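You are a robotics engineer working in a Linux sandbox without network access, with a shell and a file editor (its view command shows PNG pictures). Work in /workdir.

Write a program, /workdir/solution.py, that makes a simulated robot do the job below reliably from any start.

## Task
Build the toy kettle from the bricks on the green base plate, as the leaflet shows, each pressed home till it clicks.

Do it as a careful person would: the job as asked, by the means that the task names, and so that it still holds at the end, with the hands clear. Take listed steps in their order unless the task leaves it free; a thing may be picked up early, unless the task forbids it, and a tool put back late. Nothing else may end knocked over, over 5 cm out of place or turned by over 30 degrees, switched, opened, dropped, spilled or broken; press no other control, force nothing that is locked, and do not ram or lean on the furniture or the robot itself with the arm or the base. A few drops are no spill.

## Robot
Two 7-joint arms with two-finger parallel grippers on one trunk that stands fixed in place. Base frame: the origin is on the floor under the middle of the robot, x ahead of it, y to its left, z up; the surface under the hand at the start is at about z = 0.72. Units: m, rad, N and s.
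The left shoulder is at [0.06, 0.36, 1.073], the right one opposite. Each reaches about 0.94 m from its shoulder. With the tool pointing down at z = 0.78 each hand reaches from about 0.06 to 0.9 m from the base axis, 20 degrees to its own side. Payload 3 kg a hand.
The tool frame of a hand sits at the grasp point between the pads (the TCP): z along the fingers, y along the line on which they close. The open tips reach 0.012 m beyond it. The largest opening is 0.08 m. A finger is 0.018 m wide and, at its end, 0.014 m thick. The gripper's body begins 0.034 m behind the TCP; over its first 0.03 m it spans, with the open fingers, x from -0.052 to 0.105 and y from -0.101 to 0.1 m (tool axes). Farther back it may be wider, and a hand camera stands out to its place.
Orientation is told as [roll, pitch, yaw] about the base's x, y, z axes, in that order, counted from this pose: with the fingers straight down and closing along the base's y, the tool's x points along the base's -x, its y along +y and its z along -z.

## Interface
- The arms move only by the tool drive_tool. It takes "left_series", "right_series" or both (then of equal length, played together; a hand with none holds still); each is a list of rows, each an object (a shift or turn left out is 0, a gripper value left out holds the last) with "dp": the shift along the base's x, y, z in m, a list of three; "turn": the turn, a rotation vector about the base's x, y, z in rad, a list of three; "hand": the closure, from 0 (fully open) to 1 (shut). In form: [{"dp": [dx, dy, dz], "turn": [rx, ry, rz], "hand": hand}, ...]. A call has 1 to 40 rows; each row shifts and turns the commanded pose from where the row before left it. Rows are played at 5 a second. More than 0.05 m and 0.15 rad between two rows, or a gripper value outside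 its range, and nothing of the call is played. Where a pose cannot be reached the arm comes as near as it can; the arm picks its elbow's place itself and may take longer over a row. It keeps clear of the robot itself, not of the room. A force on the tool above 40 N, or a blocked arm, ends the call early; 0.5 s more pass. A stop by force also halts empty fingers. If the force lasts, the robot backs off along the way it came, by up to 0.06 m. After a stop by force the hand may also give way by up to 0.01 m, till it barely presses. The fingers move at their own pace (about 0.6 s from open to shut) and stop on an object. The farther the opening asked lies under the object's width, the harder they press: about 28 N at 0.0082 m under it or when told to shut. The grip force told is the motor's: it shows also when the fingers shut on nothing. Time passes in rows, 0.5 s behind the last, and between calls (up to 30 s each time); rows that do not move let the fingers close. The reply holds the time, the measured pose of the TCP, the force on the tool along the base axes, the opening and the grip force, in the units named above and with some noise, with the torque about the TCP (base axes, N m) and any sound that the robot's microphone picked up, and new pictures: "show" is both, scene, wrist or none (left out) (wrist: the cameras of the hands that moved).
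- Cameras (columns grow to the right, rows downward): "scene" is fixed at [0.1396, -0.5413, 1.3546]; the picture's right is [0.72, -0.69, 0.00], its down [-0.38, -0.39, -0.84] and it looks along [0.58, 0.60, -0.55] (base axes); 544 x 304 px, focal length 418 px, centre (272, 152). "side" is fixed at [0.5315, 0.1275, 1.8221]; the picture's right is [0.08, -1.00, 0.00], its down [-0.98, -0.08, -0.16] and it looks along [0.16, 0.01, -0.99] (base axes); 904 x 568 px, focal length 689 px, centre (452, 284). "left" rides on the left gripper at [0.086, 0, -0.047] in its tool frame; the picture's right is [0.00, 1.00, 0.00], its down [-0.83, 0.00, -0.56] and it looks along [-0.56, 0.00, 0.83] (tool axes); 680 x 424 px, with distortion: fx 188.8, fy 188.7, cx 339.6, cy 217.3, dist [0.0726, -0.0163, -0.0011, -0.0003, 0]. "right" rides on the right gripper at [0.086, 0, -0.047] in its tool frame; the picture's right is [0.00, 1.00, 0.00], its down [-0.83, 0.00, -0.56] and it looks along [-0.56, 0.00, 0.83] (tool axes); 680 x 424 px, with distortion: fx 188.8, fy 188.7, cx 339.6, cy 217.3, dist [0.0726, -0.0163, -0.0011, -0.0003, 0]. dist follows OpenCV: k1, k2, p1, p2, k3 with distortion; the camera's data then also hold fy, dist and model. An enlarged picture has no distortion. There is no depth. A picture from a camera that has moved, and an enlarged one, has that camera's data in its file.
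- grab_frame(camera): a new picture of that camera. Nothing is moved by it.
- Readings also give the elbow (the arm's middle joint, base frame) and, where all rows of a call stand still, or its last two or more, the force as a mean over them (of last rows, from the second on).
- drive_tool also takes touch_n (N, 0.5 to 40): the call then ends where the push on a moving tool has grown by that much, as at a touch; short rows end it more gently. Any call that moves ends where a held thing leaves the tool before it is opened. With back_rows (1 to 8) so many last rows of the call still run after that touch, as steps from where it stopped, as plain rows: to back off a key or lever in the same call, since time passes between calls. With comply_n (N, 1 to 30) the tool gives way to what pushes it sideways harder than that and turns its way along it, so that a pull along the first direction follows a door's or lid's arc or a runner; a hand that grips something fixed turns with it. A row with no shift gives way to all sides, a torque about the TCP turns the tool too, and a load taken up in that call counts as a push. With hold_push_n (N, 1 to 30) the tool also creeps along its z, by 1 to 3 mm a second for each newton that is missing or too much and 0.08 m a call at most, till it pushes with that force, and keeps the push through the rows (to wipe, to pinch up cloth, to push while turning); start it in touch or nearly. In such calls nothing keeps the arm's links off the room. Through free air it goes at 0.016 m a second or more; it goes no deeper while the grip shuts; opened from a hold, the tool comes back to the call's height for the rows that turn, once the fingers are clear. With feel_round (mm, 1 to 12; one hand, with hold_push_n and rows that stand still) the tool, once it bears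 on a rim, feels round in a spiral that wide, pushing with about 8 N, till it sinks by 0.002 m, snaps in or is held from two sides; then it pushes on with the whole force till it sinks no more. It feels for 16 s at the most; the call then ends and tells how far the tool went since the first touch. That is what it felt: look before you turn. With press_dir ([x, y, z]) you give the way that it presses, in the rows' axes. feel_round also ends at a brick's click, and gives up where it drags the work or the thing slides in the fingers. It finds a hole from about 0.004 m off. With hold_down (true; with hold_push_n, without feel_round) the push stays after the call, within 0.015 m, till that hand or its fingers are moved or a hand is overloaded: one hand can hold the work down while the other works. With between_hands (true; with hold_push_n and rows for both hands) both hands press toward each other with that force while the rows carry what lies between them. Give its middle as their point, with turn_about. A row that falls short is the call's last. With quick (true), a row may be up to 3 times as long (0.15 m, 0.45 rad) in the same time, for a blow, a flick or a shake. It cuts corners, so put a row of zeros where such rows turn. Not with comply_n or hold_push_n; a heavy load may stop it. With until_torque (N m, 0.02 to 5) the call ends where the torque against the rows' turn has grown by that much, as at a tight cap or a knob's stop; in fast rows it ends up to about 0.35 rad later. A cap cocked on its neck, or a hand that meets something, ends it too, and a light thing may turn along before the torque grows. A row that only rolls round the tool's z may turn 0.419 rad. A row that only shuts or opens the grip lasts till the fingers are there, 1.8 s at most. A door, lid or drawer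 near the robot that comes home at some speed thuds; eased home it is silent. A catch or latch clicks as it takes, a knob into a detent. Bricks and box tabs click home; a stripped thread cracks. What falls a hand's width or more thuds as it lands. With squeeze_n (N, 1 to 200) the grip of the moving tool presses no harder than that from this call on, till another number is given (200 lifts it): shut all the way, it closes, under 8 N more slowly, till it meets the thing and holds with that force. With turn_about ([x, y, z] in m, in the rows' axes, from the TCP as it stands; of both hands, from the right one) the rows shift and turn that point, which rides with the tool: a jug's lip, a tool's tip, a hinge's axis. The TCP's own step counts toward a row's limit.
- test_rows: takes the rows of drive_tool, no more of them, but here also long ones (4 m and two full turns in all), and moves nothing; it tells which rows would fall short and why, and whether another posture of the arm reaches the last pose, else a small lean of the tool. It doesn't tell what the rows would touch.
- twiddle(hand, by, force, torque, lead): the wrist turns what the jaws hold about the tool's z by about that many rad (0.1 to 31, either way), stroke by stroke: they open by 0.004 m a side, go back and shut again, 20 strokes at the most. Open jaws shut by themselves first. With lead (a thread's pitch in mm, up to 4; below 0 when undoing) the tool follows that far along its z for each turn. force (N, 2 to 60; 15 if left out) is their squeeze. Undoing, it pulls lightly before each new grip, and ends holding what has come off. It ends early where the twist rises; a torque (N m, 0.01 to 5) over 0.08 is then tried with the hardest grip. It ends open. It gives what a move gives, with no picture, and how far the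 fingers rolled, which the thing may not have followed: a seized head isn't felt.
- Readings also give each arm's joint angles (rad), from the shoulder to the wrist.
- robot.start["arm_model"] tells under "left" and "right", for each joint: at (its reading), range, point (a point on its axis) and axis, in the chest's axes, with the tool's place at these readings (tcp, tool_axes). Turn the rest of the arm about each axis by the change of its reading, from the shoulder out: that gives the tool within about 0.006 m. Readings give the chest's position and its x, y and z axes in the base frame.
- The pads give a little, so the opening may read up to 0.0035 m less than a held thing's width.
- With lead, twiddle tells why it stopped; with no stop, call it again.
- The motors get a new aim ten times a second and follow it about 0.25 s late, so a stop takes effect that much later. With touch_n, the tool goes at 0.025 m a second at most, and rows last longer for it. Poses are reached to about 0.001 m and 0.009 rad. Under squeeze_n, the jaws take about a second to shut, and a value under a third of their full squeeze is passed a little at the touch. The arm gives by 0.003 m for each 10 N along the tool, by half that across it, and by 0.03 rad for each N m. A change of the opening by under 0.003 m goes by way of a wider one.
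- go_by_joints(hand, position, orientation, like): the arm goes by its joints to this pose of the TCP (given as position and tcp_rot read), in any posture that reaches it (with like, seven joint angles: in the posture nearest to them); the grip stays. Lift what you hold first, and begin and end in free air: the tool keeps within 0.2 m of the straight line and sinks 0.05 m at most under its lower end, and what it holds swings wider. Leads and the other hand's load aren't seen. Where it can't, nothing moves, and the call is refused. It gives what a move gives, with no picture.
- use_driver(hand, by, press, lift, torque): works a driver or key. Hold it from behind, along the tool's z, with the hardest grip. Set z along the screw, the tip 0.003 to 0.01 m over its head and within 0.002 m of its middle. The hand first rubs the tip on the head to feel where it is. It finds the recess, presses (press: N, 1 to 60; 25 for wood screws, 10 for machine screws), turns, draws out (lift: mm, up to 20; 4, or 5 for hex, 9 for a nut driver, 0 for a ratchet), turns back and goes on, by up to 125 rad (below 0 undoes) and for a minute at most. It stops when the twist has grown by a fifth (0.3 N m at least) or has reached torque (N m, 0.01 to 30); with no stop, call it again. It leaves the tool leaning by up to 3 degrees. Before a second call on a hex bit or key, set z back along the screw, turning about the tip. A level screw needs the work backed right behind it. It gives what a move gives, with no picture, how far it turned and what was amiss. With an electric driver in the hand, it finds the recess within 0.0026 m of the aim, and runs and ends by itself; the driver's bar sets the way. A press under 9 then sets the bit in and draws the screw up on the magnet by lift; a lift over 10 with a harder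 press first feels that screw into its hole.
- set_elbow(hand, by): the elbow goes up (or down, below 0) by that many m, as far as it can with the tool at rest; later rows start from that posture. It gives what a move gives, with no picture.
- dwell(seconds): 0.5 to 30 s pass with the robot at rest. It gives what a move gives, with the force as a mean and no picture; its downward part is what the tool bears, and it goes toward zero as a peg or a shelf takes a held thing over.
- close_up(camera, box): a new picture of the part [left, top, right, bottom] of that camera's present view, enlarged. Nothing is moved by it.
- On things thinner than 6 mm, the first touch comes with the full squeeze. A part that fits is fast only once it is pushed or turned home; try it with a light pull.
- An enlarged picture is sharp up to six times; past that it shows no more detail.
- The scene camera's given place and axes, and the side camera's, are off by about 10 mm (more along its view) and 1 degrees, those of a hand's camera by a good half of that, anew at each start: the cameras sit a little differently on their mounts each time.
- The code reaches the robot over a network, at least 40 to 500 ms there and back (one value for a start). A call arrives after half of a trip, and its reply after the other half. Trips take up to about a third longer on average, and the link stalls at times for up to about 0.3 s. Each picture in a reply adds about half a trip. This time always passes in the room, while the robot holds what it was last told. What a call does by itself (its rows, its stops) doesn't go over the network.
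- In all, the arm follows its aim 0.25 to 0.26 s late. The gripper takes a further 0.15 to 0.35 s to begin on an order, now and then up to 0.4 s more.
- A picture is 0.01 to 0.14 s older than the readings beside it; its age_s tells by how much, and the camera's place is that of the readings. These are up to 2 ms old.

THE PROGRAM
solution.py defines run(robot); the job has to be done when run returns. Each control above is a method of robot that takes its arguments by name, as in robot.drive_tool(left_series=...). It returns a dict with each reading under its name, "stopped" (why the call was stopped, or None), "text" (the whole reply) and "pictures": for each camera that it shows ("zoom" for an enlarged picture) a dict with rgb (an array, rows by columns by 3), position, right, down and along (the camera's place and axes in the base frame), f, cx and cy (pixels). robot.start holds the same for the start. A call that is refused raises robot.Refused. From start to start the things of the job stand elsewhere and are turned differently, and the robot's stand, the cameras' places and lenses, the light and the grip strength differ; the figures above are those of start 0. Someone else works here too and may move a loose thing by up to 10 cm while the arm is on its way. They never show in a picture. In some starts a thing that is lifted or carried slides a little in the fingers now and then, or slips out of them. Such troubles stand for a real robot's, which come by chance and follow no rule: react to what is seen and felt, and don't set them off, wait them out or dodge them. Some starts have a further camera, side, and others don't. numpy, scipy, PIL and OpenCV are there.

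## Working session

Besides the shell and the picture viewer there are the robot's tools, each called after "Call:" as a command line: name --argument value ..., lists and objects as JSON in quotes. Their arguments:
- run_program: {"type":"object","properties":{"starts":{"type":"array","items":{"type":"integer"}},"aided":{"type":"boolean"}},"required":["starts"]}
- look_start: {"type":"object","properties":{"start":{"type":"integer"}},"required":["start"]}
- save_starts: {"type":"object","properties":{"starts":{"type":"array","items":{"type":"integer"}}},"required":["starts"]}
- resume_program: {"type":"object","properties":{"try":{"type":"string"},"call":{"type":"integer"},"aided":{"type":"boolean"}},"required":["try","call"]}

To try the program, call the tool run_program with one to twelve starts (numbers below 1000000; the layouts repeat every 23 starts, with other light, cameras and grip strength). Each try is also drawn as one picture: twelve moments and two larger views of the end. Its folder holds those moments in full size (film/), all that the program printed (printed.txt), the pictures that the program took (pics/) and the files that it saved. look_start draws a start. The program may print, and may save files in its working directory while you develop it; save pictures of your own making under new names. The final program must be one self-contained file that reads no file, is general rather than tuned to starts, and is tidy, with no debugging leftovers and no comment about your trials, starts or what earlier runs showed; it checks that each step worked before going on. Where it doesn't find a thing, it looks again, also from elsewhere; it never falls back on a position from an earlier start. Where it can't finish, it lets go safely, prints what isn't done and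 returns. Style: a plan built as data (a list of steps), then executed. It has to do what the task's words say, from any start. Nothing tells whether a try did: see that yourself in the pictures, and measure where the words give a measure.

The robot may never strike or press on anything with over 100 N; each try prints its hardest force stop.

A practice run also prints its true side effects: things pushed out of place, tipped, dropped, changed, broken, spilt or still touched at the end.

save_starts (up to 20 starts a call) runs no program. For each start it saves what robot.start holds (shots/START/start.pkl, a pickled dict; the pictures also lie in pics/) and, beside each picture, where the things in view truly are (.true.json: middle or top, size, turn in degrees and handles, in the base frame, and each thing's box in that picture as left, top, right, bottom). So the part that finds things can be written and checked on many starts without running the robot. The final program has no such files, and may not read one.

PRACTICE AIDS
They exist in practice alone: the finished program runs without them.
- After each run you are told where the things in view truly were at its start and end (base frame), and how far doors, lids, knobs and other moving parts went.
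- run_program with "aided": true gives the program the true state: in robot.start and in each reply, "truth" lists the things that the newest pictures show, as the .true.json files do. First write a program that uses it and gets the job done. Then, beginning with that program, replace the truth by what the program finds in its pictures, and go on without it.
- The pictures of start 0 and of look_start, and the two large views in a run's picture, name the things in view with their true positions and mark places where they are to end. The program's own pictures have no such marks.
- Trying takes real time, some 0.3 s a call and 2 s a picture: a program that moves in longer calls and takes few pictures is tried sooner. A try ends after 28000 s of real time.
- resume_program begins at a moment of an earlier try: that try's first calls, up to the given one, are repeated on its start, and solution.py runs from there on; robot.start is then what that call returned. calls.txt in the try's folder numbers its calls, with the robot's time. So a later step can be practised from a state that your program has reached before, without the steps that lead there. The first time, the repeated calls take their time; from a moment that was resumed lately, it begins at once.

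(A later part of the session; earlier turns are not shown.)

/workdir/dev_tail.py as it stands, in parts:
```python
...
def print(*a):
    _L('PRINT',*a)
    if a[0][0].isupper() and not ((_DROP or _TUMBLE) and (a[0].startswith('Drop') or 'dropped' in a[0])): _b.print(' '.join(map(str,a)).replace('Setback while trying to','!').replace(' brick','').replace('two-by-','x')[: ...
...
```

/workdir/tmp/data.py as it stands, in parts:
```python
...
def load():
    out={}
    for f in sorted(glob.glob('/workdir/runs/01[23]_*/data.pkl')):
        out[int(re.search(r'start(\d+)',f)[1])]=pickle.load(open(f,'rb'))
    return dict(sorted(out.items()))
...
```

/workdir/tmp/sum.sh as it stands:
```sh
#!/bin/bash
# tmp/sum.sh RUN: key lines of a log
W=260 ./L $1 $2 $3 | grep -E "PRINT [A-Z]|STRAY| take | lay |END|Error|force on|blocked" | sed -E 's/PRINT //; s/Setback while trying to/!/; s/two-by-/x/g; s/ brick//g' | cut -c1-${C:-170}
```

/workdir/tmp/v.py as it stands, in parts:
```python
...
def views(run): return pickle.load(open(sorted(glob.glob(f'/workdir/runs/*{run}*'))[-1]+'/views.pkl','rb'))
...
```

Call:
run_program --starts '[60,61,62,63,64,65,66,67]' --aided true

```text
start 60: the program ran to its end; ended at 1017 s after 559 calls; force stops 1, the hardest at 40 N; side effects: none; picture: runs/029_start60/film.png
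truly, at the start (base frame, m): green base plate middle [0.756, 0.113, 0.725], turned -96.0 degrees; red two-by-six brick middle [0.73, -0.283, 0.732], turned -91.0 degrees; red two-by-eight brick middle [0.765, 0.415, 0.732], turned -96.0 degrees; white two-by-two brick middle [0.799, -0.119, 0.732], turned 69.0 degrees; red two-by-two sloped brick middle [0.88, 0.409, 0.732], turned -100.0 degrees; red two-by-two sloped brick middle [0.763, 0.229, 0.732], turned 94.0 degrees; red two-by-two sloped brick middle [0.83, 0.295, 0.732], turned -125.0 degrees; yellow two-by-two building plate middle [0.648, -0.097, 0.725], turned -100.0 degrees; blue one-by-two brick middle [0.662, 0.342, 0.732], turned 72.0 degrees; blue one-by-two brick middle [0.616, 0.36, 0.732], turned 114.0 degrees; blue two-by-four arch brick middle [0.752, -0.046, 0.732], turned -85.0 degrees; yellow two-by-two building plate middle [0.626, 0.194, 0.725], turned 63.0 degrees
truly, at the end (base frame, m): green base plate middle [0.756, 0.113, 0.725], turned -96.0 degrees; red two-by-six brick middle [0.618, -0.179, 0.732], turned -90.0 degrees; red two-by-eight brick middle [0.749, 0.539, 0.732], turned -108.0 degrees; white two-by-two brick middle [0.649, -0.031, 0.732], turned 68.0 degrees; red two-by-two sloped brick middle [0.768, 0.277, 0.732], turned -72.0 degrees; red two-by-two sloped brick middle [0.763, 0.229, 0.732], turned 94.0 degrees; red two-by-two sloped brick middle [0.83, 0.295, 0.732], turned -125.0 degrees; yellow two-by-two building plate middle [0.648, -0.097, 0.725], turned -100.0 degrees; blue one-by-two brick middle [0.662, 0.342, 0.732], turned 72.0 degrees; blue one-by-two brick middle [0.616, 0.36, 0.732], turned 114.0 degrees; blue two-by-four arch brick middle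 [0.641, 0.106, 0.732], turned -45.0 degrees; yellow two-by-two building plate middle [0.616, 0.178, 0.725], turned 76.0 degrees
! bring the parts and the plate within reach: the red xsix is not where it was
! bring the parts and the plate within reach: the part slipped out of the fingers
Setback the fingers missed the blue arch
ok blue arch br t615
Setback the hand met something on its way
Setback the red xeight is not where it was
Setback the hand met something on its way
Setback the red xeight is not where it was
Setback the hand met something on its way
FAILED red two-by-eight brick
The kettle is built.

start 61: the program ran to its end; ended at 704 s after 308 calls; force stops 0; side effects: none; picture: runs/029_start61/film.png
truly, at the start (base frame, m): green base plate middle [0.78, 0.089, 0.725], turned -88.0 degrees; red two-by-six brick middle [0.773, -0.243, 0.732], turned -82.0 degrees; red two-by-eight brick middle [0.768, 0.368, 0.732], turned -87.0 degrees; white two-by-two brick middle [0.864, -0.034, 0.732], turned 81.0 degrees; red two-by-two sloped brick middle [0.849, 0.436, 0.732], turned -87.0 degrees; red two-by-two sloped brick middle [0.913, 0.279, 0.732], turned 115.0 degrees; red two-by-two sloped brick middle [0.794, 0.269, 0.732], turned -73.0 degrees; yellow two-by-two building plate middle [0.63, 0.008, 0.725], turned -106.0 degrees; blue one-by-two brick middle [0.642, 0.366, 0.732], turned 105.0 degrees; blue one-by-two brick middle [0.67, 0.421, 0.732], turned 96.0 degrees; blue two-by-four arch brick middle [0.751, -0.119, 0.732], turned -77.0 degrees; yellow two-by-two building plate middle [0.665, 0.295, 0.725], turned 83.0 degrees
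truly, at the end (base frame, m): green base plate middle [0.75, 0.099, 0.725], turned -88.0 degrees; red two-by-six brick middle [0.641, -0.152, 0.732], turned -90.0 degrees; red two-by-eight brick middle [0.754, 0.371, 0.732], turned 174.0 degrees; white two-by-two brick middle [0.652, 0.074, 0.732], turned 90.0 degrees; red two-by-two sloped brick middle [0.744, 0.336, 0.732], turned -96.0 degrees; red two-by-two sloped brick middle [0.735, 0.239, 0.732], turned 113.0 degrees; red two-by-two sloped brick middle [0.794, 0.269, 0.732], turned -73.0 degrees; yellow two-by-two building plate middle [0.63, 0.008, 0.725], turned -106.0 degrees; blue one-by-two brick middle [0.642, 0.366, 0.732], turned 105.0 degrees; blue one-by-two brick middle [0.67, 0.421, 0.732], turned 96.0 degrees; blue two-by-four arch brick middle [0.641, 0.197, 0.732], turned -22.0 degrees; yellow two-by-two building plate middle [0.665, 0.295, 0.725], turned 83.0 degrees
ok blue arch br t630
ok red two-by-e t666
ok red sloped b t701
The kettle is built.

start 62: the program ran to its end; ended at 674 s after 361 calls; force stops 0; side effects: none; picture: runs/029_start62/film.png
truly, at the start (base frame, m): green base plate middle [0.769, 0.077, 0.725], turned -104.0 degrees; red two-by-six brick middle [0.739, -0.258, 0.732], turned -101.0 degrees; red two-by-eight brick middle [0.733, 0.406, 0.732], turned -97.0 degrees; white two-by-two brick middle [0.838, -0.125, 0.732], turned 106.0 degrees; red two-by-two sloped brick middle [0.879, 0.426, 0.732], turned -114.0 degrees; red two-by-two sloped brick middle [0.807, 0.213, 0.732], turned 100.0 degrees; red two-by-two sloped brick middle [0.796, 0.336, 0.732], turned -122.0 degrees; yellow two-by-two building plate middle [0.64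, -0.035, 0.725], turned -85.0 degrees; blue one-by-two brick middle [0.745, 0.292, 0.732], turned 102.0 degrees; blue one-by-two brick middle [0.663, 0.47, 0.732], turned 91.0 degrees; blue two-by-four arch brick middle [0.768, -0.087, 0.732], turned -92.0 degrees; yellow two-by-two building plate middle [0.634, 0.182, 0.725], turned 67.0 degrees
truly, at the end (base frame, m): green base plate middle [0.769, 0.077, 0.725], turned -104.0 degrees; red two-by-six brick middle [0.654, 0.288, 0.732], turned 69.0 degrees; red two-by-eight brick middle [0.733, 0.406, 0.732], turned -97.0 degrees; white two-by-two brick middle [0.642, 0.032, 0.732], turned -45.0 degrees; red two-by-two sloped brick middle [0.808, 0.423, 0.732], turned -113.0 degrees; red two-by-two sloped brick middle [0.807, 0.213, 0.732], turned 100.0 degrees; red two-by-two sloped brick middle [0.796, 0.336, 0.732], turned -122.0 degrees; yellow two-by-two building plate middle [0.783, 0.259, 0.725], turned 121.0 degrees; blue one-by-two brick middle [0.723, 0.285, 0.732], turned 90.0 degrees; blue one-by-two brick middle [0.663, 0.47, 0.732], turned 91.0 degrees; blue two-by-four arch brick middle [0.711, -0.06, 0.732], turned -112.0 degrees; yellow two-by-two building plate middle [0.634, 0.182, 0.725], turned 67.0 degrees; toy kettle leaflet middle [0.997, 0.106, 0.853], turned -83.0 degrees
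ok red two-by-s t314
ok white two-by t615
ok yellow two-b t674
The kettle is built.

start 63: the program ran to its end; ended at 679 s after 344 calls; force stops 0; side effects: none; picture: runs/029_start63/film.png
truly, at the start (base frame, m): green base plate middle [0.77, 0.098, 0.725], turned -74.0 degrees; red two-by-six brick middle [0.741, -0.255, 0.732], turned -88.0 degrees; red two-by-eight brick middle [0.75, 0.427, 0.732], turned -66.0 degrees; white two-by-two brick middle [0.817, -0.145, 0.732], turned 73.0 degrees; red two-by-two sloped brick middle [0.885, 0.398, 0.732], turned -115.0 degrees; red two-by-two sloped brick middle [0.835, 0.222, 0.732], turned 97.0 degrees; red two-by-two sloped brick middle [0.837, 0.299, 0.732], turned -81.0 degrees; yellow two-by-two building plate middle [0.696, -0.041, 0.725], turned -91.0 degrees; blue one-by-two brick middle [0.745, 0.261, 0.732], turned 93.0 degrees; blue one-by-two brick middle [0.632, 0.339, 0.732], turned 74.0 degrees; blue two-by-four arch brick middle [0.752, -0.132, 0.732], turned -96.0 degrees; yellow two-by-two building plate middle [0.758, 0.315, 0.725], turned 71.0 degrees
truly, at the end (base frame, m): green base plate middle [0.74, 0.111, 0.725], turned -74.0 degrees; red two-by-six brick middle [0.627, -0.165, 0.732], turned -90.0 degrees; red two-by-eight brick middle [0.75, 0.427, 0.732], turned -66.0 degrees; white two-by-two brick middle [0.638, 0.224, 0.732], turned -135.0 degrees; red two-by-two sloped brick middle [0.671, 0.281, 0.732], turned 38.0 degrees; red two-by-two sloped brick middle [0.835, 0.222, 0.732], turned 97.0 degrees; red two-by-two sloped brick middle [0.837, 0.299, 0.732], turned -81.0 degrees; yellow two-by-two building plate middle [0.696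, -0.041, 0.725], turned -91.0 degrees; blue one-by-two brick middle [0.633, 0.133, 0.732], turned 113.0 degrees; blue one-by-two brick middle [0.632, 0.339, 0.732], turned 74.0 degrees; blue two-by-four arch brick middle [0.627, -0.045, 0.732], turned -90.0 degrees; yellow two-by-two building plate middle [0.758, 0.315, 0.725], turned 71.0 degrees; toy kettle leaflet middle [1.037, 0.083, 0.853], turned -103.0 degrees
! bring the parts and the plate within reach: the red xsix is not where it was
ok blue one-by- t386
ok red sloped b t524
ok white two-by t678
The kettle is built.

start 64: the program ran to its end; ended at 432 s after 236 calls; force stops 0; side effects: none; picture: runs/029_start64/film.png
truly, at the start (base frame, m): green base plate middle [0.746, 0.114, 0.725], turned -92.0 degrees; red two-by-six brick middle [0.787, -0.251, 0.732], turned -57.0 degrees; red two-by-eight brick middle [0.768, 0.336, 0.732], turned -88.0 degrees; white two-by-two brick middle [0.786, -0.054, 0.732], turned 101.0 degrees; red two-by-two sloped brick middle [0.921, 0.403, 0.732], turned -77.0 degrees; red two-by-two sloped brick middle [0.867, 0.252, 0.732], turned 118.0 degrees; red two-by-two sloped brick middle [0.838, 0.319, 0.732], turned -72.0 degrees; yellow two-by-two building plate middle [0.743, -0.136, 0.725], turned -71.0 degrees; blue one-by-two brick middle [0.673, 0.371, 0.732], turned 103.0 degrees; blue one-by-two brick middle [0.702, 0.444, 0.732], turned 128.0 degrees; blue two-by-four arch brick middle [0.63, -0.087, 0.732], turned -72.0 degrees; yellow two-by-two building plate middle [0.654, 0.312, 0.725], turned 109.0 degrees
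truly, at the end (base frame, m): green base plate middle [0.746, 0.114, 0.725], turned -92.0 degrees; red two-by-six brick middle [0.641, 0.029, 0.732], turned -68.0 degrees; red two-by-eight brick middle [0.761, 0.336, 0.732], turned -176.0 degrees; white two-by-two brick middle [0.735, -0.015, 0.732], turned 135.0 degrees; red two-by-two sloped brick middle [0.809, 0.451, 0.732], turned -68.0 degrees; red two-by-two sloped brick middle [0.807, 0.24, 0.732], turned 88.0 degrees; red two-by-two sloped brick middle [0.727, 0.275, 0.732], turned -107.0 degrees; yellow two-by-two building plate middle [0.699, -0.076, 0.725], turned -68.0 degrees; blue one-by-two brick middle [0.673, 0.371, 0.732], turned 103.0 degrees; blue one-by-two brick middle [0.702, 0.444, 0.732], turned 128.0 degrees; blue two-by-four arch brick middle [0.639, 0.196, 0.732], turned 112.0 degrees; yellow two-by-two building plate middle [0.654, 0.312, 0.725], turned 109.0 degrees; toy kettle leaflet middle [1.039, 0.136, 0.853], turned -89.0 degrees
ok blue arch br t351
ok red two-by-e t384
ok red sloped b t430
The kettle is built.

start 65: the program ran to its end; ended at 514 s after 269 calls; force stops 0; side effects: none; picture: runs/029_start65/film.png
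truly, at the start (base frame, m): green base plate middle [0.777, 0.09, 0.725], turned -60.0 degrees; red two-by-six brick middle [0.759, -0.288, 0.732], turned -71.0 degrees; red two-by-eight brick middle [0.753, 0.306, 0.732], turned -87.0 degrees; white two-by-two brick middle [0.864, -0.116, 0.732], turned 86.0 degrees; red two-by-two sloped brick middle [0.938, 0.415, 0.732], turned -89.0 degrees; red two-by-two sloped brick middle [0.816, 0.229, 0.732], turned 89.0 degrees; red two-by-two sloped brick middle [0.82, 0.359, 0.732], turned -70.0 degrees; yellow two-by-two building plate middle [0.692, -0.038, 0.725], turned -75.0 degrees; blue one-by-two brick middle [0.698, 0.343, 0.732], turned 80.0 degrees; blue one-by-two brick middle [0.634, 0.351, 0.732], turned 68.0 degrees; blue two-by-four arch brick middle [0.768, -0.091, 0.732], turned -103.0 degrees; yellow two-by-two building plate middle [0.623, 0.282, 0.725], turned 89.0 degrees
truly, at the end (base frame, m): green base plate middle [0.729, 0.109, 0.725], turned -60.0 degrees; red two-by-six brick middle [0.675, 0.257, 0.732], turned -111.0 degrees; red two-by-eight brick middle [0.753, 0.306, 0.732], turned -87.0 degrees; white two-by-two brick middle [0.693, 0.398, 0.732], turned -91.0 degrees; red two-by-two sloped brick middle [0.81, 0.436, 0.732], turned -90.0 degrees; red two-by-two sloped brick middle [0.816, 0.229, 0.732], turned 89.0 degrees; red two-by-two sloped brick middle [0.82, 0.359, 0.732], turned -70.0 degrees; yellow two-by-two building plate middle [0.692, -0.038, 0.725], turned -75.0 degrees; blue one-by-two brick middle [0.615, 0.169, 0.732], turned 44.0 degrees; blue one-by-two brick middle [0.634, 0.351, 0.732], turned 68.0 degrees; blue two-by-four arch brick middle [0.626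, -0.029, 0.732], turned -90.0 degrees; yellow two-by-two building plate middle [0.623, 0.282, 0.725], turned 89.0 degrees
ok blue one-by- t212
ok red two-by-s t373
ok white two-by t514
The kettle is built.

start 66: the program ran to its end; ended at 729 s after 333 calls; force stops 0; side effects: none; picture: runs/029_start66/film.png
truly, at the start (base frame, m): green base plate middle [0.769, 0.037, 0.725], turned -100.0 degrees; red two-by-six brick middle [0.811, -0.263, 0.732], turned -80.0 degrees; red two-by-eight brick middle [0.758, 0.354, 0.732], turned -74.0 degrees; white two-by-two brick middle [0.791, -0.113, 0.732], turned 109.0 degrees; red two-by-two sloped brick middle [0.935, 0.303, 0.732], turned -107.0 degrees; red two-by-two sloped brick middle [0.753, 0.229, 0.732], turned 62.0 degrees; red two-by-two sloped brick middle [0.879, 0.308, 0.732], turned -61.0 degrees; yellow two-by-two building plate middle [0.686, -0.15, 0.725], turned -85.0 degrees; blue one-by-two brick middle [0.693, 0.371, 0.732], turned 116.0 degrees; blue one-by-two brick middle [0.704, 0.457, 0.732], turned 98.0 degrees; blue two-by-four arch brick middle [0.634, -0.048, 0.732], turned -78.0 degrees; yellow two-by-two building plate middle [0.669, 0.224, 0.725], turned 73.0 degrees
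truly, at the end (base frame, m): green base plate middle [0.739, 0.051, 0.725], turned -100.0 degrees; red two-by-six brick middle [0.628, 0.044, 0.732], turned -90.0 degrees; red two-by-eight brick middle [0.758, 0.354, 0.732], turned -74.0 degrees; white two-by-two brick middle [0.689, -0.091, 0.732], turned 90.0 degrees; red two-by-two sloped brick middle [0.815, 0.18, 0.732], turned -89.0 degrees; red two-by-two sloped brick middle [0.743, 0.213, 0.732], turned 67.0 degrees; red two-by-two sloped brick middle [0.809, 0.415, 0.732], turned -69.0 degrees; yellow two-by-two building plate middle [0.698, 0.321, 0.725], turned 17.0 degrees; blue one-by-two brick middle [0.687, 0.39, 0.732], turned 113.0 degrees; blue one-by-two brick middle [0.704, 0.457, 0.732], turned 98.0 degrees; blue two-by-four arch brick middle [0.64, 0.283, 0.732], turned 158.0 degrees; yellow two-by-two building plate middle [0.669, 0.224, 0.725], turned 73.0 degrees; toy kettle leaflet middle [1.033, 0.016, 0.853], turned -104.0 degrees
! bring the parts and the plate within reach: the white xtwo is not where it was
ok yellow two-b t385
ok blue arch br t566
ok red sloped b t728
The kettle is built.

start 67: the program ran to its end; ended at 705 s after 364 calls; force stops 0; side effects: none; picture: runs/029_start67/film.png
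truly, at the start (base frame, m): green base plate middle [0.781, 0.106, 0.725], turned -84.0 degrees; red two-by-six brick middle [0.768, -0.275, 0.732], turned -95.0 degrees; red two-by-eight brick middle [0.755, 0.423, 0.732], turned -114.0 degrees; white two-by-two brick middle [0.864, -0.116, 0.732], turned 106.0 degrees; red two-by-two sloped brick middle [0.856, 0.454, 0.732], turned -97.0 degrees; red two-by-two sloped brick middle [0.828, 0.24, 0.732], turned 101.0 degrees; red two-by-two sloped brick middle [0.734, 0.238, 0.732], turned -80.0 degrees; yellow two-by-two building plate middle [0.638, -0.034, 0.725], turned -87.0 degrees; blue one-by-two brick middle [0.771, 0.3, 0.732], turned 78.0 degrees; blue one-by-two brick middle [0.616, 0.314, 0.732], turned 106.0 degrees; blue two-by-four arch brick middle [0.746, -0.125, 0.732], turned -107.0 degrees; yellow two-by-two building plate middle [0.677, 0.226, 0.725], turned 130.0 degrees
truly, at the end (base frame, m): green base plate middle [0.755, 0.115, 0.725], turned -84.0 degrees; red two-by-six brick middle [0.687, 0.33, 0.732], turned -45.0 degrees; red two-by-eight brick middle [0.755, 0.423, 0.732], turned -114.0 degrees; white two-by-two brick middle [0.643, 0.107, 0.732], turned 134.0 degrees; red two-by-two sloped brick middle [0.809, 0.376, 0.732], turned -112.0 degrees; red two-by-two sloped brick middle [0.828, 0.24, 0.732], turned 101.0 degrees; red two-by-two sloped brick middle [0.689, 0.435, 0.732], turned -90.0 degrees; yellow two-by-two building plate middle [0.712, 0.258, 0.725], turned -157.0 degrees; blue one-by-two brick middle [0.771, 0.3, 0.732], turned 78.0 degrees; blue one-by-two brick middle [0.616, 0.314, 0.732], turned 106.0 degrees; blue two-by-four arch brick middle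 [0.699, -0.074, 0.732], turned -112.0 degrees; yellow two-by-two building plate middle [0.652, 0.225, 0.725], turned 135.0 degrees
ok red two-by-s t258
ok white two-by t630
ok yellow two-b t705
The kettle is built.
```

```bash
cd /workdir; tmp/sum.sh 029_start60 | tail -45
```

```text
#88 ! bring the parts and the plate within reach: the part slipped out of the fingers
#100 take right <white xt [716.74 -140.71 719.47] 67.5 q0.84> <grip c0.0 [0. 0. 15.4] sw[0. -0. 0.] y0 o42>
#105 lay right [652. -30. 719.47] 67.5
#111 take left <red sloped bri [879.38 408.96 719.47] -99.3 q0.84> <grip c3.0 [0. 0. 15.54] sw[12. -0. 0.] y90 o42>
#117 lay left [760. 300. 719.47] -90.0
#123 take left <blue arch bric [724.46 -29.84 719.47] 67.9 q0.91> <grip c0.0 [0. 0. 15.4] sw[0. -0. 0.] y0 o42>
#131 Drop tumble blue arch
#180 STRAY blue arch v72..75 5s None [('blue one-by-two ', [0.662, 0.342, 0.732], 72.0, 0), ('blue one-by-two ', [0.616, 0.36, 0.732], 114.0, 0), ('blue xfour', [0.609, 0
#192 STRAY blue arch v76..79 4s [608.09 222.12 735.54] face 1 tilt 89 q0.79 e88 [('blue one-by-two ', [0.662, 0.342, 0.732], 72.0, 0), ('blue one-by-two ', [0.616, 0.36, 
#192 take left <blue arch bric [610.37 210.65 735.41] 11.3 q0.79> <grip c1.7 [0. -2. 11.7] sw[70. 0. -0.] y-90 o74>
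#197 lay left [638.04 100.26 726.39] -22.5
#251 STRAY blue arch v107..110 5s [637.15 97.02 731.28] face 5 tilt 180 q0.85 e376 [('blue one-by-two ', [0.662, 0.342, 0.732], 72.0, 0), ('blue one-by-two ', [0.616, 0.3
#251 take left <blue arch bric [637.16 96.95 742.98] -22.5 q0.85> <grip c2.8 [0. 0. -0.78] sw[-0. -26. 0.] y0 o42>
#256 Setback the fingers missed the blue arch
#314 STRAY blue arch v141..144 4s [649.63 120.27 731.2] face 5 tilt 180 q0.82 e262 [('blue one-by-two ', [0.662, 0.342, 0.732], 72.0, 0), ('blue one-by-two ', [0.616, 0.3
#314 take left <blue arch bric [649.62 120.24 742.9] -25.3 q0.82> <grip c3.7 [-0. 9.8 -0.78] sw[-26. -0. 0.] y-90 o74>
#319 lay left [631.81 96.81 738.82] 135.0
#326 take left <blue arch bric [631.81 96.81 738.82] 135.0 q0.00> <grip c1.0 [0. 1.24 11.7] sw[-78. -0. 0.] y90 o74>
#333 lay left [635.86 100.86 728.4] 135.0
#339 take left <red xeig [764.79 415.28 719.47] 83.8 q0.90> <grip c0.0 [0. 0. 15.4] sw[0. -0. 0.] y0 o42>
#351 Drop tumble red xeight
#399 STRAY red xeight v178..181 6s [741.26 318.16 735.38] face 1 tilt 90 q0.79 e849 [('red xsix b', [0.618, -0.179, 0.732], -90.0, 0), ('red xeight', [0.741, 0.318, 0.736
#399 take left <red xeig [737.4 329.2 735.3] -160.7 q0.79> <grip c2.5 [34.53 -2. 11.7] sw[85. 31. -0.] y-160 o33>
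#404 lay left [746.81 370.52 783.27] 115.0
#410 take left <red xeig [746.26 369.63 783.26] 67.8 q0.81> <grip c3.8 [49.03 0. 11.7] sw[0. 44. -0.] y0 o42>
#414 . l 31 [734.8 372.2 894.9] err [-0.63 -1.85 7.61] [12.72 0.06 -3.56] F [-0.8, -0.7, -0.9] o41.7 the left forearm leant on something, up to 46 N stops so far: 2, the 
#414 Setback the hand met something on its way
#419 take left <red xeig [746.26 369.63 783.26] 67.8 q0.81> <grip c2.2 [48.98 0. 11.7] sw[0. 64. -0.] y0 o42>
#423 Setback the red xeight is not where it was
#478 STRAY red xeight v216..219 6s [674.87 390.13 731.14] face 5 tilt 180 q0.91 e784 [('red xsix b', [0.618, -0.179, 0.732], -90.0, 0), ('red xeight', [0.675, 0.39, 0.732
#478 take left <red xeig [674.85 390.08 742.84] 165.3 q0.91> <grip c3.6 [-34.53 0. -0.78] sw[-0. -26. 0.] y0 o42>
#483 lay left [724. 378.41 782.65] 90.0
#489 take left <red xeig [724. 378.41 782.65] 90.0 q0.00> <grip c3.8 [-49.03 0. 11.7] sw[0. -44. 0.] y180 o42>
#492 . l 19 [725. 379.2 888.1] err [1. -3.98 0.27] [13.02 -0.13 -0.24] F [-0.4, -0.1, 0.4] o41.2 the left forearm leant on something, up to 41 N stops so far: 3, the hard
#492 Setback the hand met something on its way
#497 take left <red xeig [724. 378.41 782.65] 90.0 q0.00> <grip c2.2 [-48.98 0. 11.7] sw[0. -64. 0.] y180 o42>
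#499 Setback the red xeight is not where it was
#544 STRAY red xeight v254..255 3s [725.27 466.92 731.24] face 5 tilt 175 q0.63 e138 [('red xsix b', [0.618, -0.179, 0.732], -90.0, 0), ('red xeight', [0.725, 0.467, 0.73
#544 take left <red xeig [726.3 466.93 742.9] 90.2 q0.63> <grip c3.2 [0. 0. -4.78] sw[-0. -26. 0.] y0 o42>
#549 lay left [719.57 454.3 782.65] 67.5
#556 take left <red xeig [719.57 454.3 782.65] 67.5 q0.00> <grip c1.7 [-48.6 0. 11.7] sw[0. -70. 0.] y180 o42>
#559 . l 15 [720.4 455.1 885.] err [-1.01 -3.65 -2.4] [2.66 -1.42 -0.38] F [-0.2, 0.2, -0.5] o41.4 the left forearm leant on something, up to 21 N stops so far: 4, the ha
#559 Setback the hand met something on its way
#559 The kettle is built.
#559 END real 1435 cpu 229
```

View /workdir/runs/029_start60/film.png

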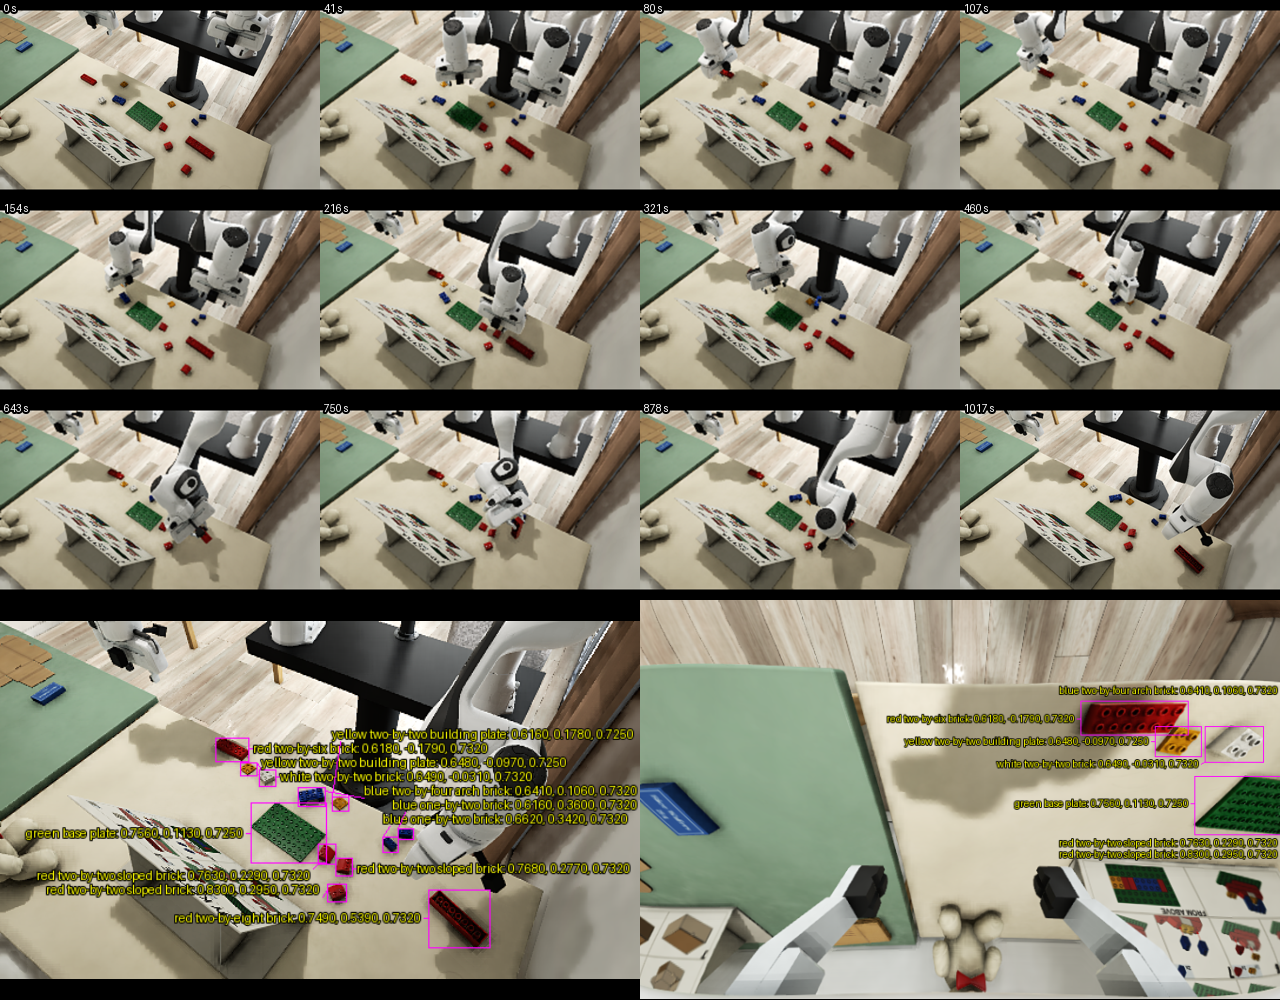

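```bash
cd /workdir && awk '{n=substr($2,2)+0} (n>=404&&n<=415)||(n>=486&&n<=493)||(n>=554&&n<=560)' runs/029_start60/log.txt | sed -E 's/ +/ /g' | cut -c1-200; grep -h "leant" runs/029*/log.txt | wc -l; ls runs/029_start60; sed -n '414,415p' runs/029_start60/calls.txt | cut -c1-400
```

```text
 741.5 #404 . l 2 [707.9 305.7 736.6] err [-1.02 -0.86 -0.76] [-0.03 -0.23 -0.21] F [1.1, 0.5, 1.6] o23.1 el0.21/-0.08 
 741.5 #404 lay left [746.81 370.52 783.27] 115.0
 750.0 #405 . l 39 [734.3 374.4 851.9] err [-1.23 0.54 -1.15] [-0.02 -0.1 0.05] F [0.3, 0.3, -0.1] o23.1 el0.11/-0.77 
 750.0 #405 inspect left .. 0.0200
 750.0 #406 look left v183 f464
 750.0 #406 -> [] 
 753.9 #407 . l 13 {'touch_n': 3.0} [734.5 373.4 819.7] err [-1.03 -0.46 4.65] [-0.02 -0.1 -0.07] F [0.4, 0.7, 0.0] o23.1 el0.11/-0.79 stopped in row 13 (left hand): TOUCH; the commanded pose now lies
 755.4 #408 . l 2 [734.4 373.4 819.7] err [-0.1 0. 0. ] [0. 0. 0.] F [0.3, 0.0, -1.1] o33.1 el0.11/-0.79 
 756.9 #409 . l 4 [732.9 372.9 875. ] err [-1.6 -0.5 0.3] [0. 0. 0.] F [-0.4, -1.2, -0.4] o33.1 el0.11/-0.74 
 756.9 #409 inspect left .. 0.0350
 756.9 #410 look left v184 f412
 756.9 #410 -> [<red two-by-eig [746.26 369.63 783.26] 67.8 q0.81>] 
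 756.9 #410 search_fallen 0
 756.9 #410 search_fallen 1
 756.9 #410 SNAP 410 step 4
 756.9 #410 take left <red two-by-eig [746.26 369.63 783.26] 67.8 q0.81> <grip c3.8 [49.03 0. 11.7 ] sw[ 0. 44. -0.] y0 o42>
 759.8 #411 . l 3 [734.4 373.4 879.4] err [-0.1 0. -0.07] [0. 0. 0.] F [-0.1, 0.5, 0.2] o33.1 el0.11/-0.76 
 759.8 #411 tuck_elbow
 761.2 #412 -> -0.55
 762.5 #413 . l 3 [740.5 347. 867.4] err [-0.5 0. -1.63] [-0.14 -0.02 0.08] F [-0.7, 0.4, 0.2] o34.4 el0.14/-0.55 stops so far: 1, the hardest at 40 N
 768.3 #414 . l 31 [734.8 372.2 894.9] err [-0.63 -1.85 7.61] [12.72 0.06 -3.56] F [-0.8, -0.7, -0.9] o41.7 el0.45/0.59 the left forearm leant on something, up to 46 N stops so far: 2, the hardest at 
 768.3 #414 PRINT Setback the hand met something on its way
 768.3 #414 recover
 768.3 #414 refind_model
 769.2 #415 . l 1 [736.4 371. 897. ] err [ 1.6 -1.2 2.1] [ 0.04 -0.03 -0.36] F [0.2, -0.8, -0.1] o41.7 el0.44/0.59 the left forearm leant on something, up to 20 N stops so far: 2, the hardest at 40 N
 769.2 #415 tuck_elbow
 891.4 #486 . l 13 {'touch_n': 3.0} [724.7 373.1 816.9] err [ 0.7 -0.08 4.61] [ 0.08 -0.12 0.24] F [-0.9, 0.3, 1.0] o31.3 el0.15/-0.61 stops so far: 2, the hardest at 40 N stopped in row 13 (left hand
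 893.0 #487 . l 2 [724.7 373.1 816.9] err [0. 0. 0.] [0. 0. 0.] F [-0.1, -0.1, -0.1] o41.2 el0.15/-0.61 stops so far: 2, the hardest at 40 N
 894.4 #488 . l 4 [723.9 373.6 872.6] err [-0.8 0.5 0.7] [0. 0. 0.] F [-0.9, 0.0, 0.3] o41.2 el0.15/-0.59 stops so far: 2, the hardest at 40 N
 894.4 #488 inspect left .. 0.0350
 894.4 #489 look left v222 f460
 894.4 #489 -> [] 
 894.4 #489 search_fallen 0
 894.4 #489 search_fallen 1
 894.4 #489 SNAP 489 step 4
 894.4 #489 take left <red two-by-eig [724. 378.41 782.65] 90.0 q0.00> <grip c3.8 [-49.03 0. 11.7 ] sw[ 0. -44. 0.] y180 o42>
 897.6 #490 . l 3 [724.4 372.6 879.6] err [-0.3 -0.5 0.13] [0. 0. 0.] F [0.5, 0.5, 0.0] o41.2 el0.15/-0.56 stops so far: 2, the hardest at 40 N
 897.6 #490 tuck_elbow
 899.5 #491 -> 0.05
 903.4 #492 . l 19 [725. 379.2 888.1] err [ 1. -3.98 0.27] [13.02 -0.13 -0.24] F [-0.4, -0.1, 0.4] o41.2 el0.44/0.41 the left forearm leant on something, up to 41 N stops so far: 3, the hardest at 40 
 903.4 #492 PRINT Setback the hand met something on its way
 903.4 #492 recover
 903.4 #492 refind_model
 904.3 #493 . l 1 [725.1 379.1 888.2] err [ 0.1 -0.1 0.1] [-0.11 0. -0. ] F [0.0, -0.5, 0.5] o41.2 el0.44/0.41 the left forearm leant on something, up to 13 N stops so far: 3, the hardest at 40 N
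 904.3 #493 tuck_elbow
1006.4 #554 . l 2 [718.5 449.6 782. ] err [ 0.7 -0.6 -0.1] [-0.01 -0.02 -0.05] F [-1.2, 0.6, -0.5] o41.4 el0.14/-0.72 stops so far: 3, the hardest at 40 N
1007.9 #555 . l 4 [718.7 450.5 836.2] err [ 0.9 0.3 -0.9] [-0.01 -0.02 -0.05] F [0.0, -0.2, -0.4] o41.4 el0.14/-0.69 stops so far: 3, the hardest at 40 N
1007.9 #555 inspect left .. 0.0350
1007.9 #556 look left v258 f342
1007.9 #556 -> [] 
1007.9 #556 search_fallen 0
1007.9 #556 search_fallen 1
1007.9 #556 SNAP 556 step 4
1007.9 #556 take left <red two-by-eig [719.57 454.3 782.65] 67.5 q0.00> <grip c1.7 [-48.6 0. 11.7] sw[ 0. -70. 0.] y180 o42>
1010.6 #557 . l 4 [717.3 450.8 880.3] err [-0.5 0.6 0.83] [-0.01 -0.02 -0.05] F [-0.3, 0.5, 0.3] o41.4 el0.14/-0.67 stops so far: 3, the hardest at 40 N
1010.6 #557 tuck_elbow
1013.0 #558 -> 0.08
1017.3 #559 . l 15 [720.4 455.1 885. ] err [-1.01 -3.65 -2.4 ] [ 2.66 -1.42 -0.38] F [-0.2, 0.2, -0.5] o41.4 el0.44/0.31 the left forearm leant on something, up to 21 N stops so far: 4, the hardest at
1017.3 #559 PRINT Setback the hand met something on its way
1017.3 #559 PRINT The kettle is built.
1017.3 #559 END real 1435 cpu 229
5
calls.txt
film
film.png
log.txt
pics
printed.txt
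solution.py
states.pkl
views.pkl
414 768.3 s drive_tool
415 769.2 s drive_tool
```

```bash
cd /workdir && for s in 60 61 62 63 64 65 66 67; do echo $s $(grep -oE "el[0-9.]+/[-0-9.]+" runs/029_start$s/log.txt | sort -r | head -4 | tr '\n' ' '); done; for d in runs/028*; do echo $d $(grep -oE "el[0-9.]+/[-0-9.]+" $d/log.txt | sort -r | head -2 | tr '\n' ' '); done; cat tmp/ik.py | head -50
```

```text
60 el0.45/0.59 el0.44/0.59 el0.44/0.41 el0.44/0.41
61 el0.40/0.11 el0.39/0.03 el0.38/0.29 el0.38/0.27
62 el0.42/0.62 el0.42/0.61 el0.41/0.59 el0.41/0.59
63 el0.43/0.34 el0.43/0.32 el0.43/0.32 el0.43/0.29
64 el0.41/0.53 el0.41/0.53 el0.41/0.50 el0.40/0.48
65 el0.42/0.16 el0.42/0.16 el0.42/0.14 el0.42/0.13
66 el0.37/0.01 el0.37/-0.05 el0.37/-0.05 el0.37/-0.03
67 el0.37/0.03 el0.37/0.02 el0.37/-0.00 el0.37/-0.00
runs/028_start76 el0.37/-0.21 el0.37/-0.19
runs/028_start77 el0.40/0.05 el0.40/0.05
runs/028_start78 el0.40/-0.07 el0.40/-0.07
runs/028_start79 el0.37/-0.02 el0.37/-0.02
runs/028_start80 el0.35/0.43 el0.35/0.41
runs/028_start81 el0.36/0.45 el0.35/0.44
runs/028_start82 el0.35/0.43 el0.35/0.42
runs/028_start83 el0.36/-0.03 el0.36/-0.01
runs/028_start84 el0.36/-0.13 el0.36/-0.13
runs/028_start85 el0.35/0.43 el0.35/0.43
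runs/028_start86 el0.35/0.44 el0.35/0.44
runs/028_start87 el0.36/-0.10 el0.36/-0.10
exec(open('/workdir/tmp/vis.py').read())
import pickle
S=pickle.load(open('/workdir/shots/0/start.pkl','rb'))
def fk(side,q):
    m=S['arm_model'][side]; T=frame([0,0,1.073]); el=None
    for i,(a,p,x) in enumerate(zip(m['at'],m['point'],m['axis'])):
        T=T@frame(p,rot(unit(np.array(x))*(q[i]-a)))@frame(-np.array(p))
        if i==2: el=apply(T,m['point'][3])
    return T@frame(m['tcp'],np.array(m['tool_axes']).T),el
def track(side,poses,q):
    m=S['arm_model'][side]; R=np.array(m['range']); q=np.array(q,float); worst=9
    for P in poses:
        for _ in range(4):
            T,_e=fk(side,q); J=np.array([difference(fk(side,q+1e-5*np.eye(7)[i])[0],T)/1e-5 for i in range(7)]).T
            q=q+J.T@np.linalg.solve(J@J.T+1e-5*np.eye(6),difference(P,T))
        worst=min(worst,np.min(np.minimum(q-R[:,0],R[:,1]-q)))
    return q,worst,fk(side,q)[1]
if __name__=='__main__':
  arm=Arm('left',np.array([.06,.36,1.073])); q0=S['arm_model']['left']['at']; T0=fk('left',q0)[0]
  for xy in ((0.66,0.25),(0.76,0.3),(0.66,-0.05)):
    A=tool_pose([*xy,0.82],0); qa,_,_=track('left',arm.between(T0,A,0.03,0.1),q0)
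    for pitch in (-46,60,76):
      out=[]
      for yaw in range(-180,180,30):
        B=tool_pose([*xy,0.77],np.radians(yaw),np.radians(pitch)); 
        if arm.reaches(B,0.015) and B[:3,2]@arm.outward(B[:3,3])>-0.05 and arm.sideways(B)<0.12:
            q,w,el=track('left',arm.between(A,B,0.03,0.1),qa)
            out.append(f"   dir {np.degrees(np.arctan2(B[1,2],B[0,2])):4.0f} roll {arm.posture(B)[1]:5.2f} j7 {q[6]+.785:5.2f} bend {arm.bend(B):5.2f} j6 {q[5]:5.2f} j5 {q[4]:5.2f} margin {w:5.2f} el {el[1]:.2f} {el[2]:.2f}")
      print(xy,pitch); print('\n'.join(out))
```

```bash
cd /workdir && cat > tmp/t30.py <<'E'
import pickle,glob,re,numpy as np
rows=[]
for d in sorted(glob.glob('/workdir/runs/029*')+glob.glob('/workdir/runs/028*')):
    V=pickle.load(open(d+'/views.pkl','rb')); el=None; seen=set()
    for l in open(d+'/log.txt'):
        m=re.search(r'\. l .* el([-0-9.]+)/([-0-9.]+)',l)
        if m: el=float(m[1]),float(m[2])
        m=re.search(r'look left v(\d+)',l)
        if m and el:
            T=V[int(m[1])]['tool']; k=(*T[:3,3].round(3),)
            if k not in seen: seen.add(k); rows.append((int(d[-2:]),*T[:3,3],T[0,2],T[1,2],*el))
R=np.array(rows); np.set_printoptions(suppress=True,precision=2,linewidth=200)
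print(len(R)); print(R[R[:,6]>=0.385]); print(); print(R[(R[:,5]>0.35)&(R[:,6]<0.385)])
E
python tmp/t30.py
```

```text
1285
[[77.    0.8   0.43  0.77  0.35  0.    0.4   0.05]
 [77.    0.8   0.44  0.79  0.34  0.01  0.4   0.05]
 [78.    0.84  0.48  0.79  0.    0.    0.39 -0.04]
 [61.    0.79  0.42  0.86 -0.14 -0.14  0.39  0.03]
 [61.    0.79  0.43  0.86 -0.14 -0.15  0.4   0.11]
 [62.    0.65  0.29  0.86  0.39 -0.2   0.42  0.62]
 [63.    0.81  0.47  0.79 -0.   -0.    0.43  0.29]
 [64.    0.65  0.21  0.82 -0.17 -0.41  0.4   0.48]
 [65.    0.93  0.41  0.79  0.59  0.01  0.39  0.23]
 [65.    0.8   0.44  0.77  0.59  0.    0.42  0.14]
 [65.    0.8   0.44  0.79  0.58 -0.    0.42  0.16]
 [65.    0.67  0.25  0.86  0.38 -0.23  0.39  0.58]]

[[80.    0.93  0.39  0.79  0.59  0.37  0.32 -0.11]
 [80.    0.68  0.24  0.77  0.27  0.64  0.11 -0.48]
 [80.    0.67  0.24  0.79  0.27  0.64  0.12 -0.47]
 [85.    0.88  0.43  0.79  0.19  0.43  0.33 -0.17]
 [85.    0.81  0.42  0.77  0.18  0.43  0.29 -0.23]
 [85.    0.81  0.42  0.79  0.18  0.43  0.29 -0.18]
 [86.    0.7   0.34  0.77  0.23  0.54  0.17 -0.41]
 [86.    0.7   0.34  0.79  0.22  0.54  0.18 -0.37]
 [60.    0.64  0.1   0.77  0.26  0.64  0.09 -0.43]
 [60.    0.64  0.1   0.79  0.27  0.64  0.09 -0.42]
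 [60.    0.64  0.11  0.8   0.19  0.4   0.08 -0.3 ]
 [60.    0.63  0.09  0.78  0.58  0.59  0.09 -0.34]
 [60.    0.63  0.09  0.8   0.58  0.59  0.09 -0.31]
 [60.    0.64  0.1   0.77  0.53  0.53  0.11 -0.21]
 [60.    0.64  0.1   0.8   0.53  0.53  0.12 -0.18]
 [60.    0.73  0.37  0.85  0.36  0.87  0.11 -0.77]
 [60.    0.73  0.37  0.87  0.36  0.87  0.11 -0.74]
 [60.    0.72  0.37  0.85  0.    0.95  0.15 -0.58]
 [60.    0.72  0.37  0.87 -0.    0.95  0.15 -0.59]
 [60.    0.73  0.47  0.8  -0.08  0.44  0.2  -0.44]
 [60.    0.72  0.45  0.82  0.37  0.88  0.14 -0.7 ]
 [60.    0.72  0.45  0.84  0.36  0.88  0.14 -0.69]
 [61.    0.64  0.2   0.78  0.58  0.59  0.04 -0.93]
 [61.    0.64  0.2   0.8   0.58  0.59  0.04 -0.93]
 [61.    0.64  0.19  0.77  0.29  0.69  0.18  0.03]
 [61.    0.64  0.19  0.8   0.28  0.69  0.18  0.04]
 [62.    0.88  0.42  0.79  0.19  0.43  0.33 -0.18]
 [62.    0.81  0.42  0.77  0.18  0.44  0.29 -0.18]
 [62.    0.81  0.42  0.79  0.19  0.43  0.29 -0.16]
 [62.    0.65  0.28  0.8   0.36  0.85  0.06 -0.83]
 [62.    0.65  0.28  0.82  0.36  0.86  0.06 -0.84]
 [62.    0.64  0.26  0.79  0.27  0.64  0.26  0.27]
 [62.    0.64  0.26  0.81  0.27  0.64  0.27  0.26]
 [62.    0.64  0.03  0.77  0.49  0.49  0.07 -0.52]
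 [62.    0.64  0.03  0.79  0.49  0.49  0.07 -0.5 ]
 [63.    0.68  0.27  0.8   0.37  0.89  0.1  -0.51]
 [63.    0.68  0.27  0.82  0.37  0.89  0.1  -0.51]
 [63.    0.64  0.22  0.77  0.49  0.49  0.09 -0.57]
 [63.    0.64  0.22  0.79  0.49  0.49  0.09 -0.58]
 [64.    0.65  0.2   0.81  0.36  0.87  0.06 -0.77]
 [64.    0.65  0.21  0.83  0.36  0.87  0.06 -0.75]
 [64.    0.63  0.18  0.78  0.26  0.64  0.21  0.18]
 [64.    0.64  0.18  0.8   0.27  0.64  0.21  0.17]
 [65.    0.67  0.25  0.8   0.33  0.8   0.09 -0.54]
 [65.    0.67  0.25  0.82  0.33  0.8   0.1  -0.53]
 [65.    0.66  0.23  0.79  0.27  0.64  0.23  0.18]
 [65.    0.66  0.23  0.81  0.26  0.64  0.23  0.17]
 [65.    0.69  0.4   0.78 -0.    0.7   0.18 -0.41]
 [65.    0.69  0.4   0.8   0.    0.69  0.18 -0.42]
 [66.    0.63  0.28  0.77  0.27  0.64  0.16 -0.21]
 [66.    0.64  0.28  0.79  0.27  0.64  0.17 -0.19]
 [66.    0.64  0.29  0.77  0.29  0.69  0.13 -0.35]
 [66.    0.64  0.28  0.79  0.28  0.69  0.14 -0.31]
 [66.    0.74  0.22  0.8   0.36  0.86  0.11 -0.52]
 [66.    0.74  0.22  0.81  0.36  0.86  0.12 -0.5 ]
 [67.    0.65  0.11  0.78  0.27  0.64  0.11 -0.26]
 [67.    0.65  0.11  0.8   0.27  0.64  0.12 -0.23]
 [67.    0.65  0.11  0.8   0.17  0.41  0.07 -0.39]
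 [67.    0.64  0.1   0.77  0.49  0.49  0.1  -0.31]
 [67.    0.64  0.1   0.79  0.5   0.49  0.11 -0.3 ]]
```

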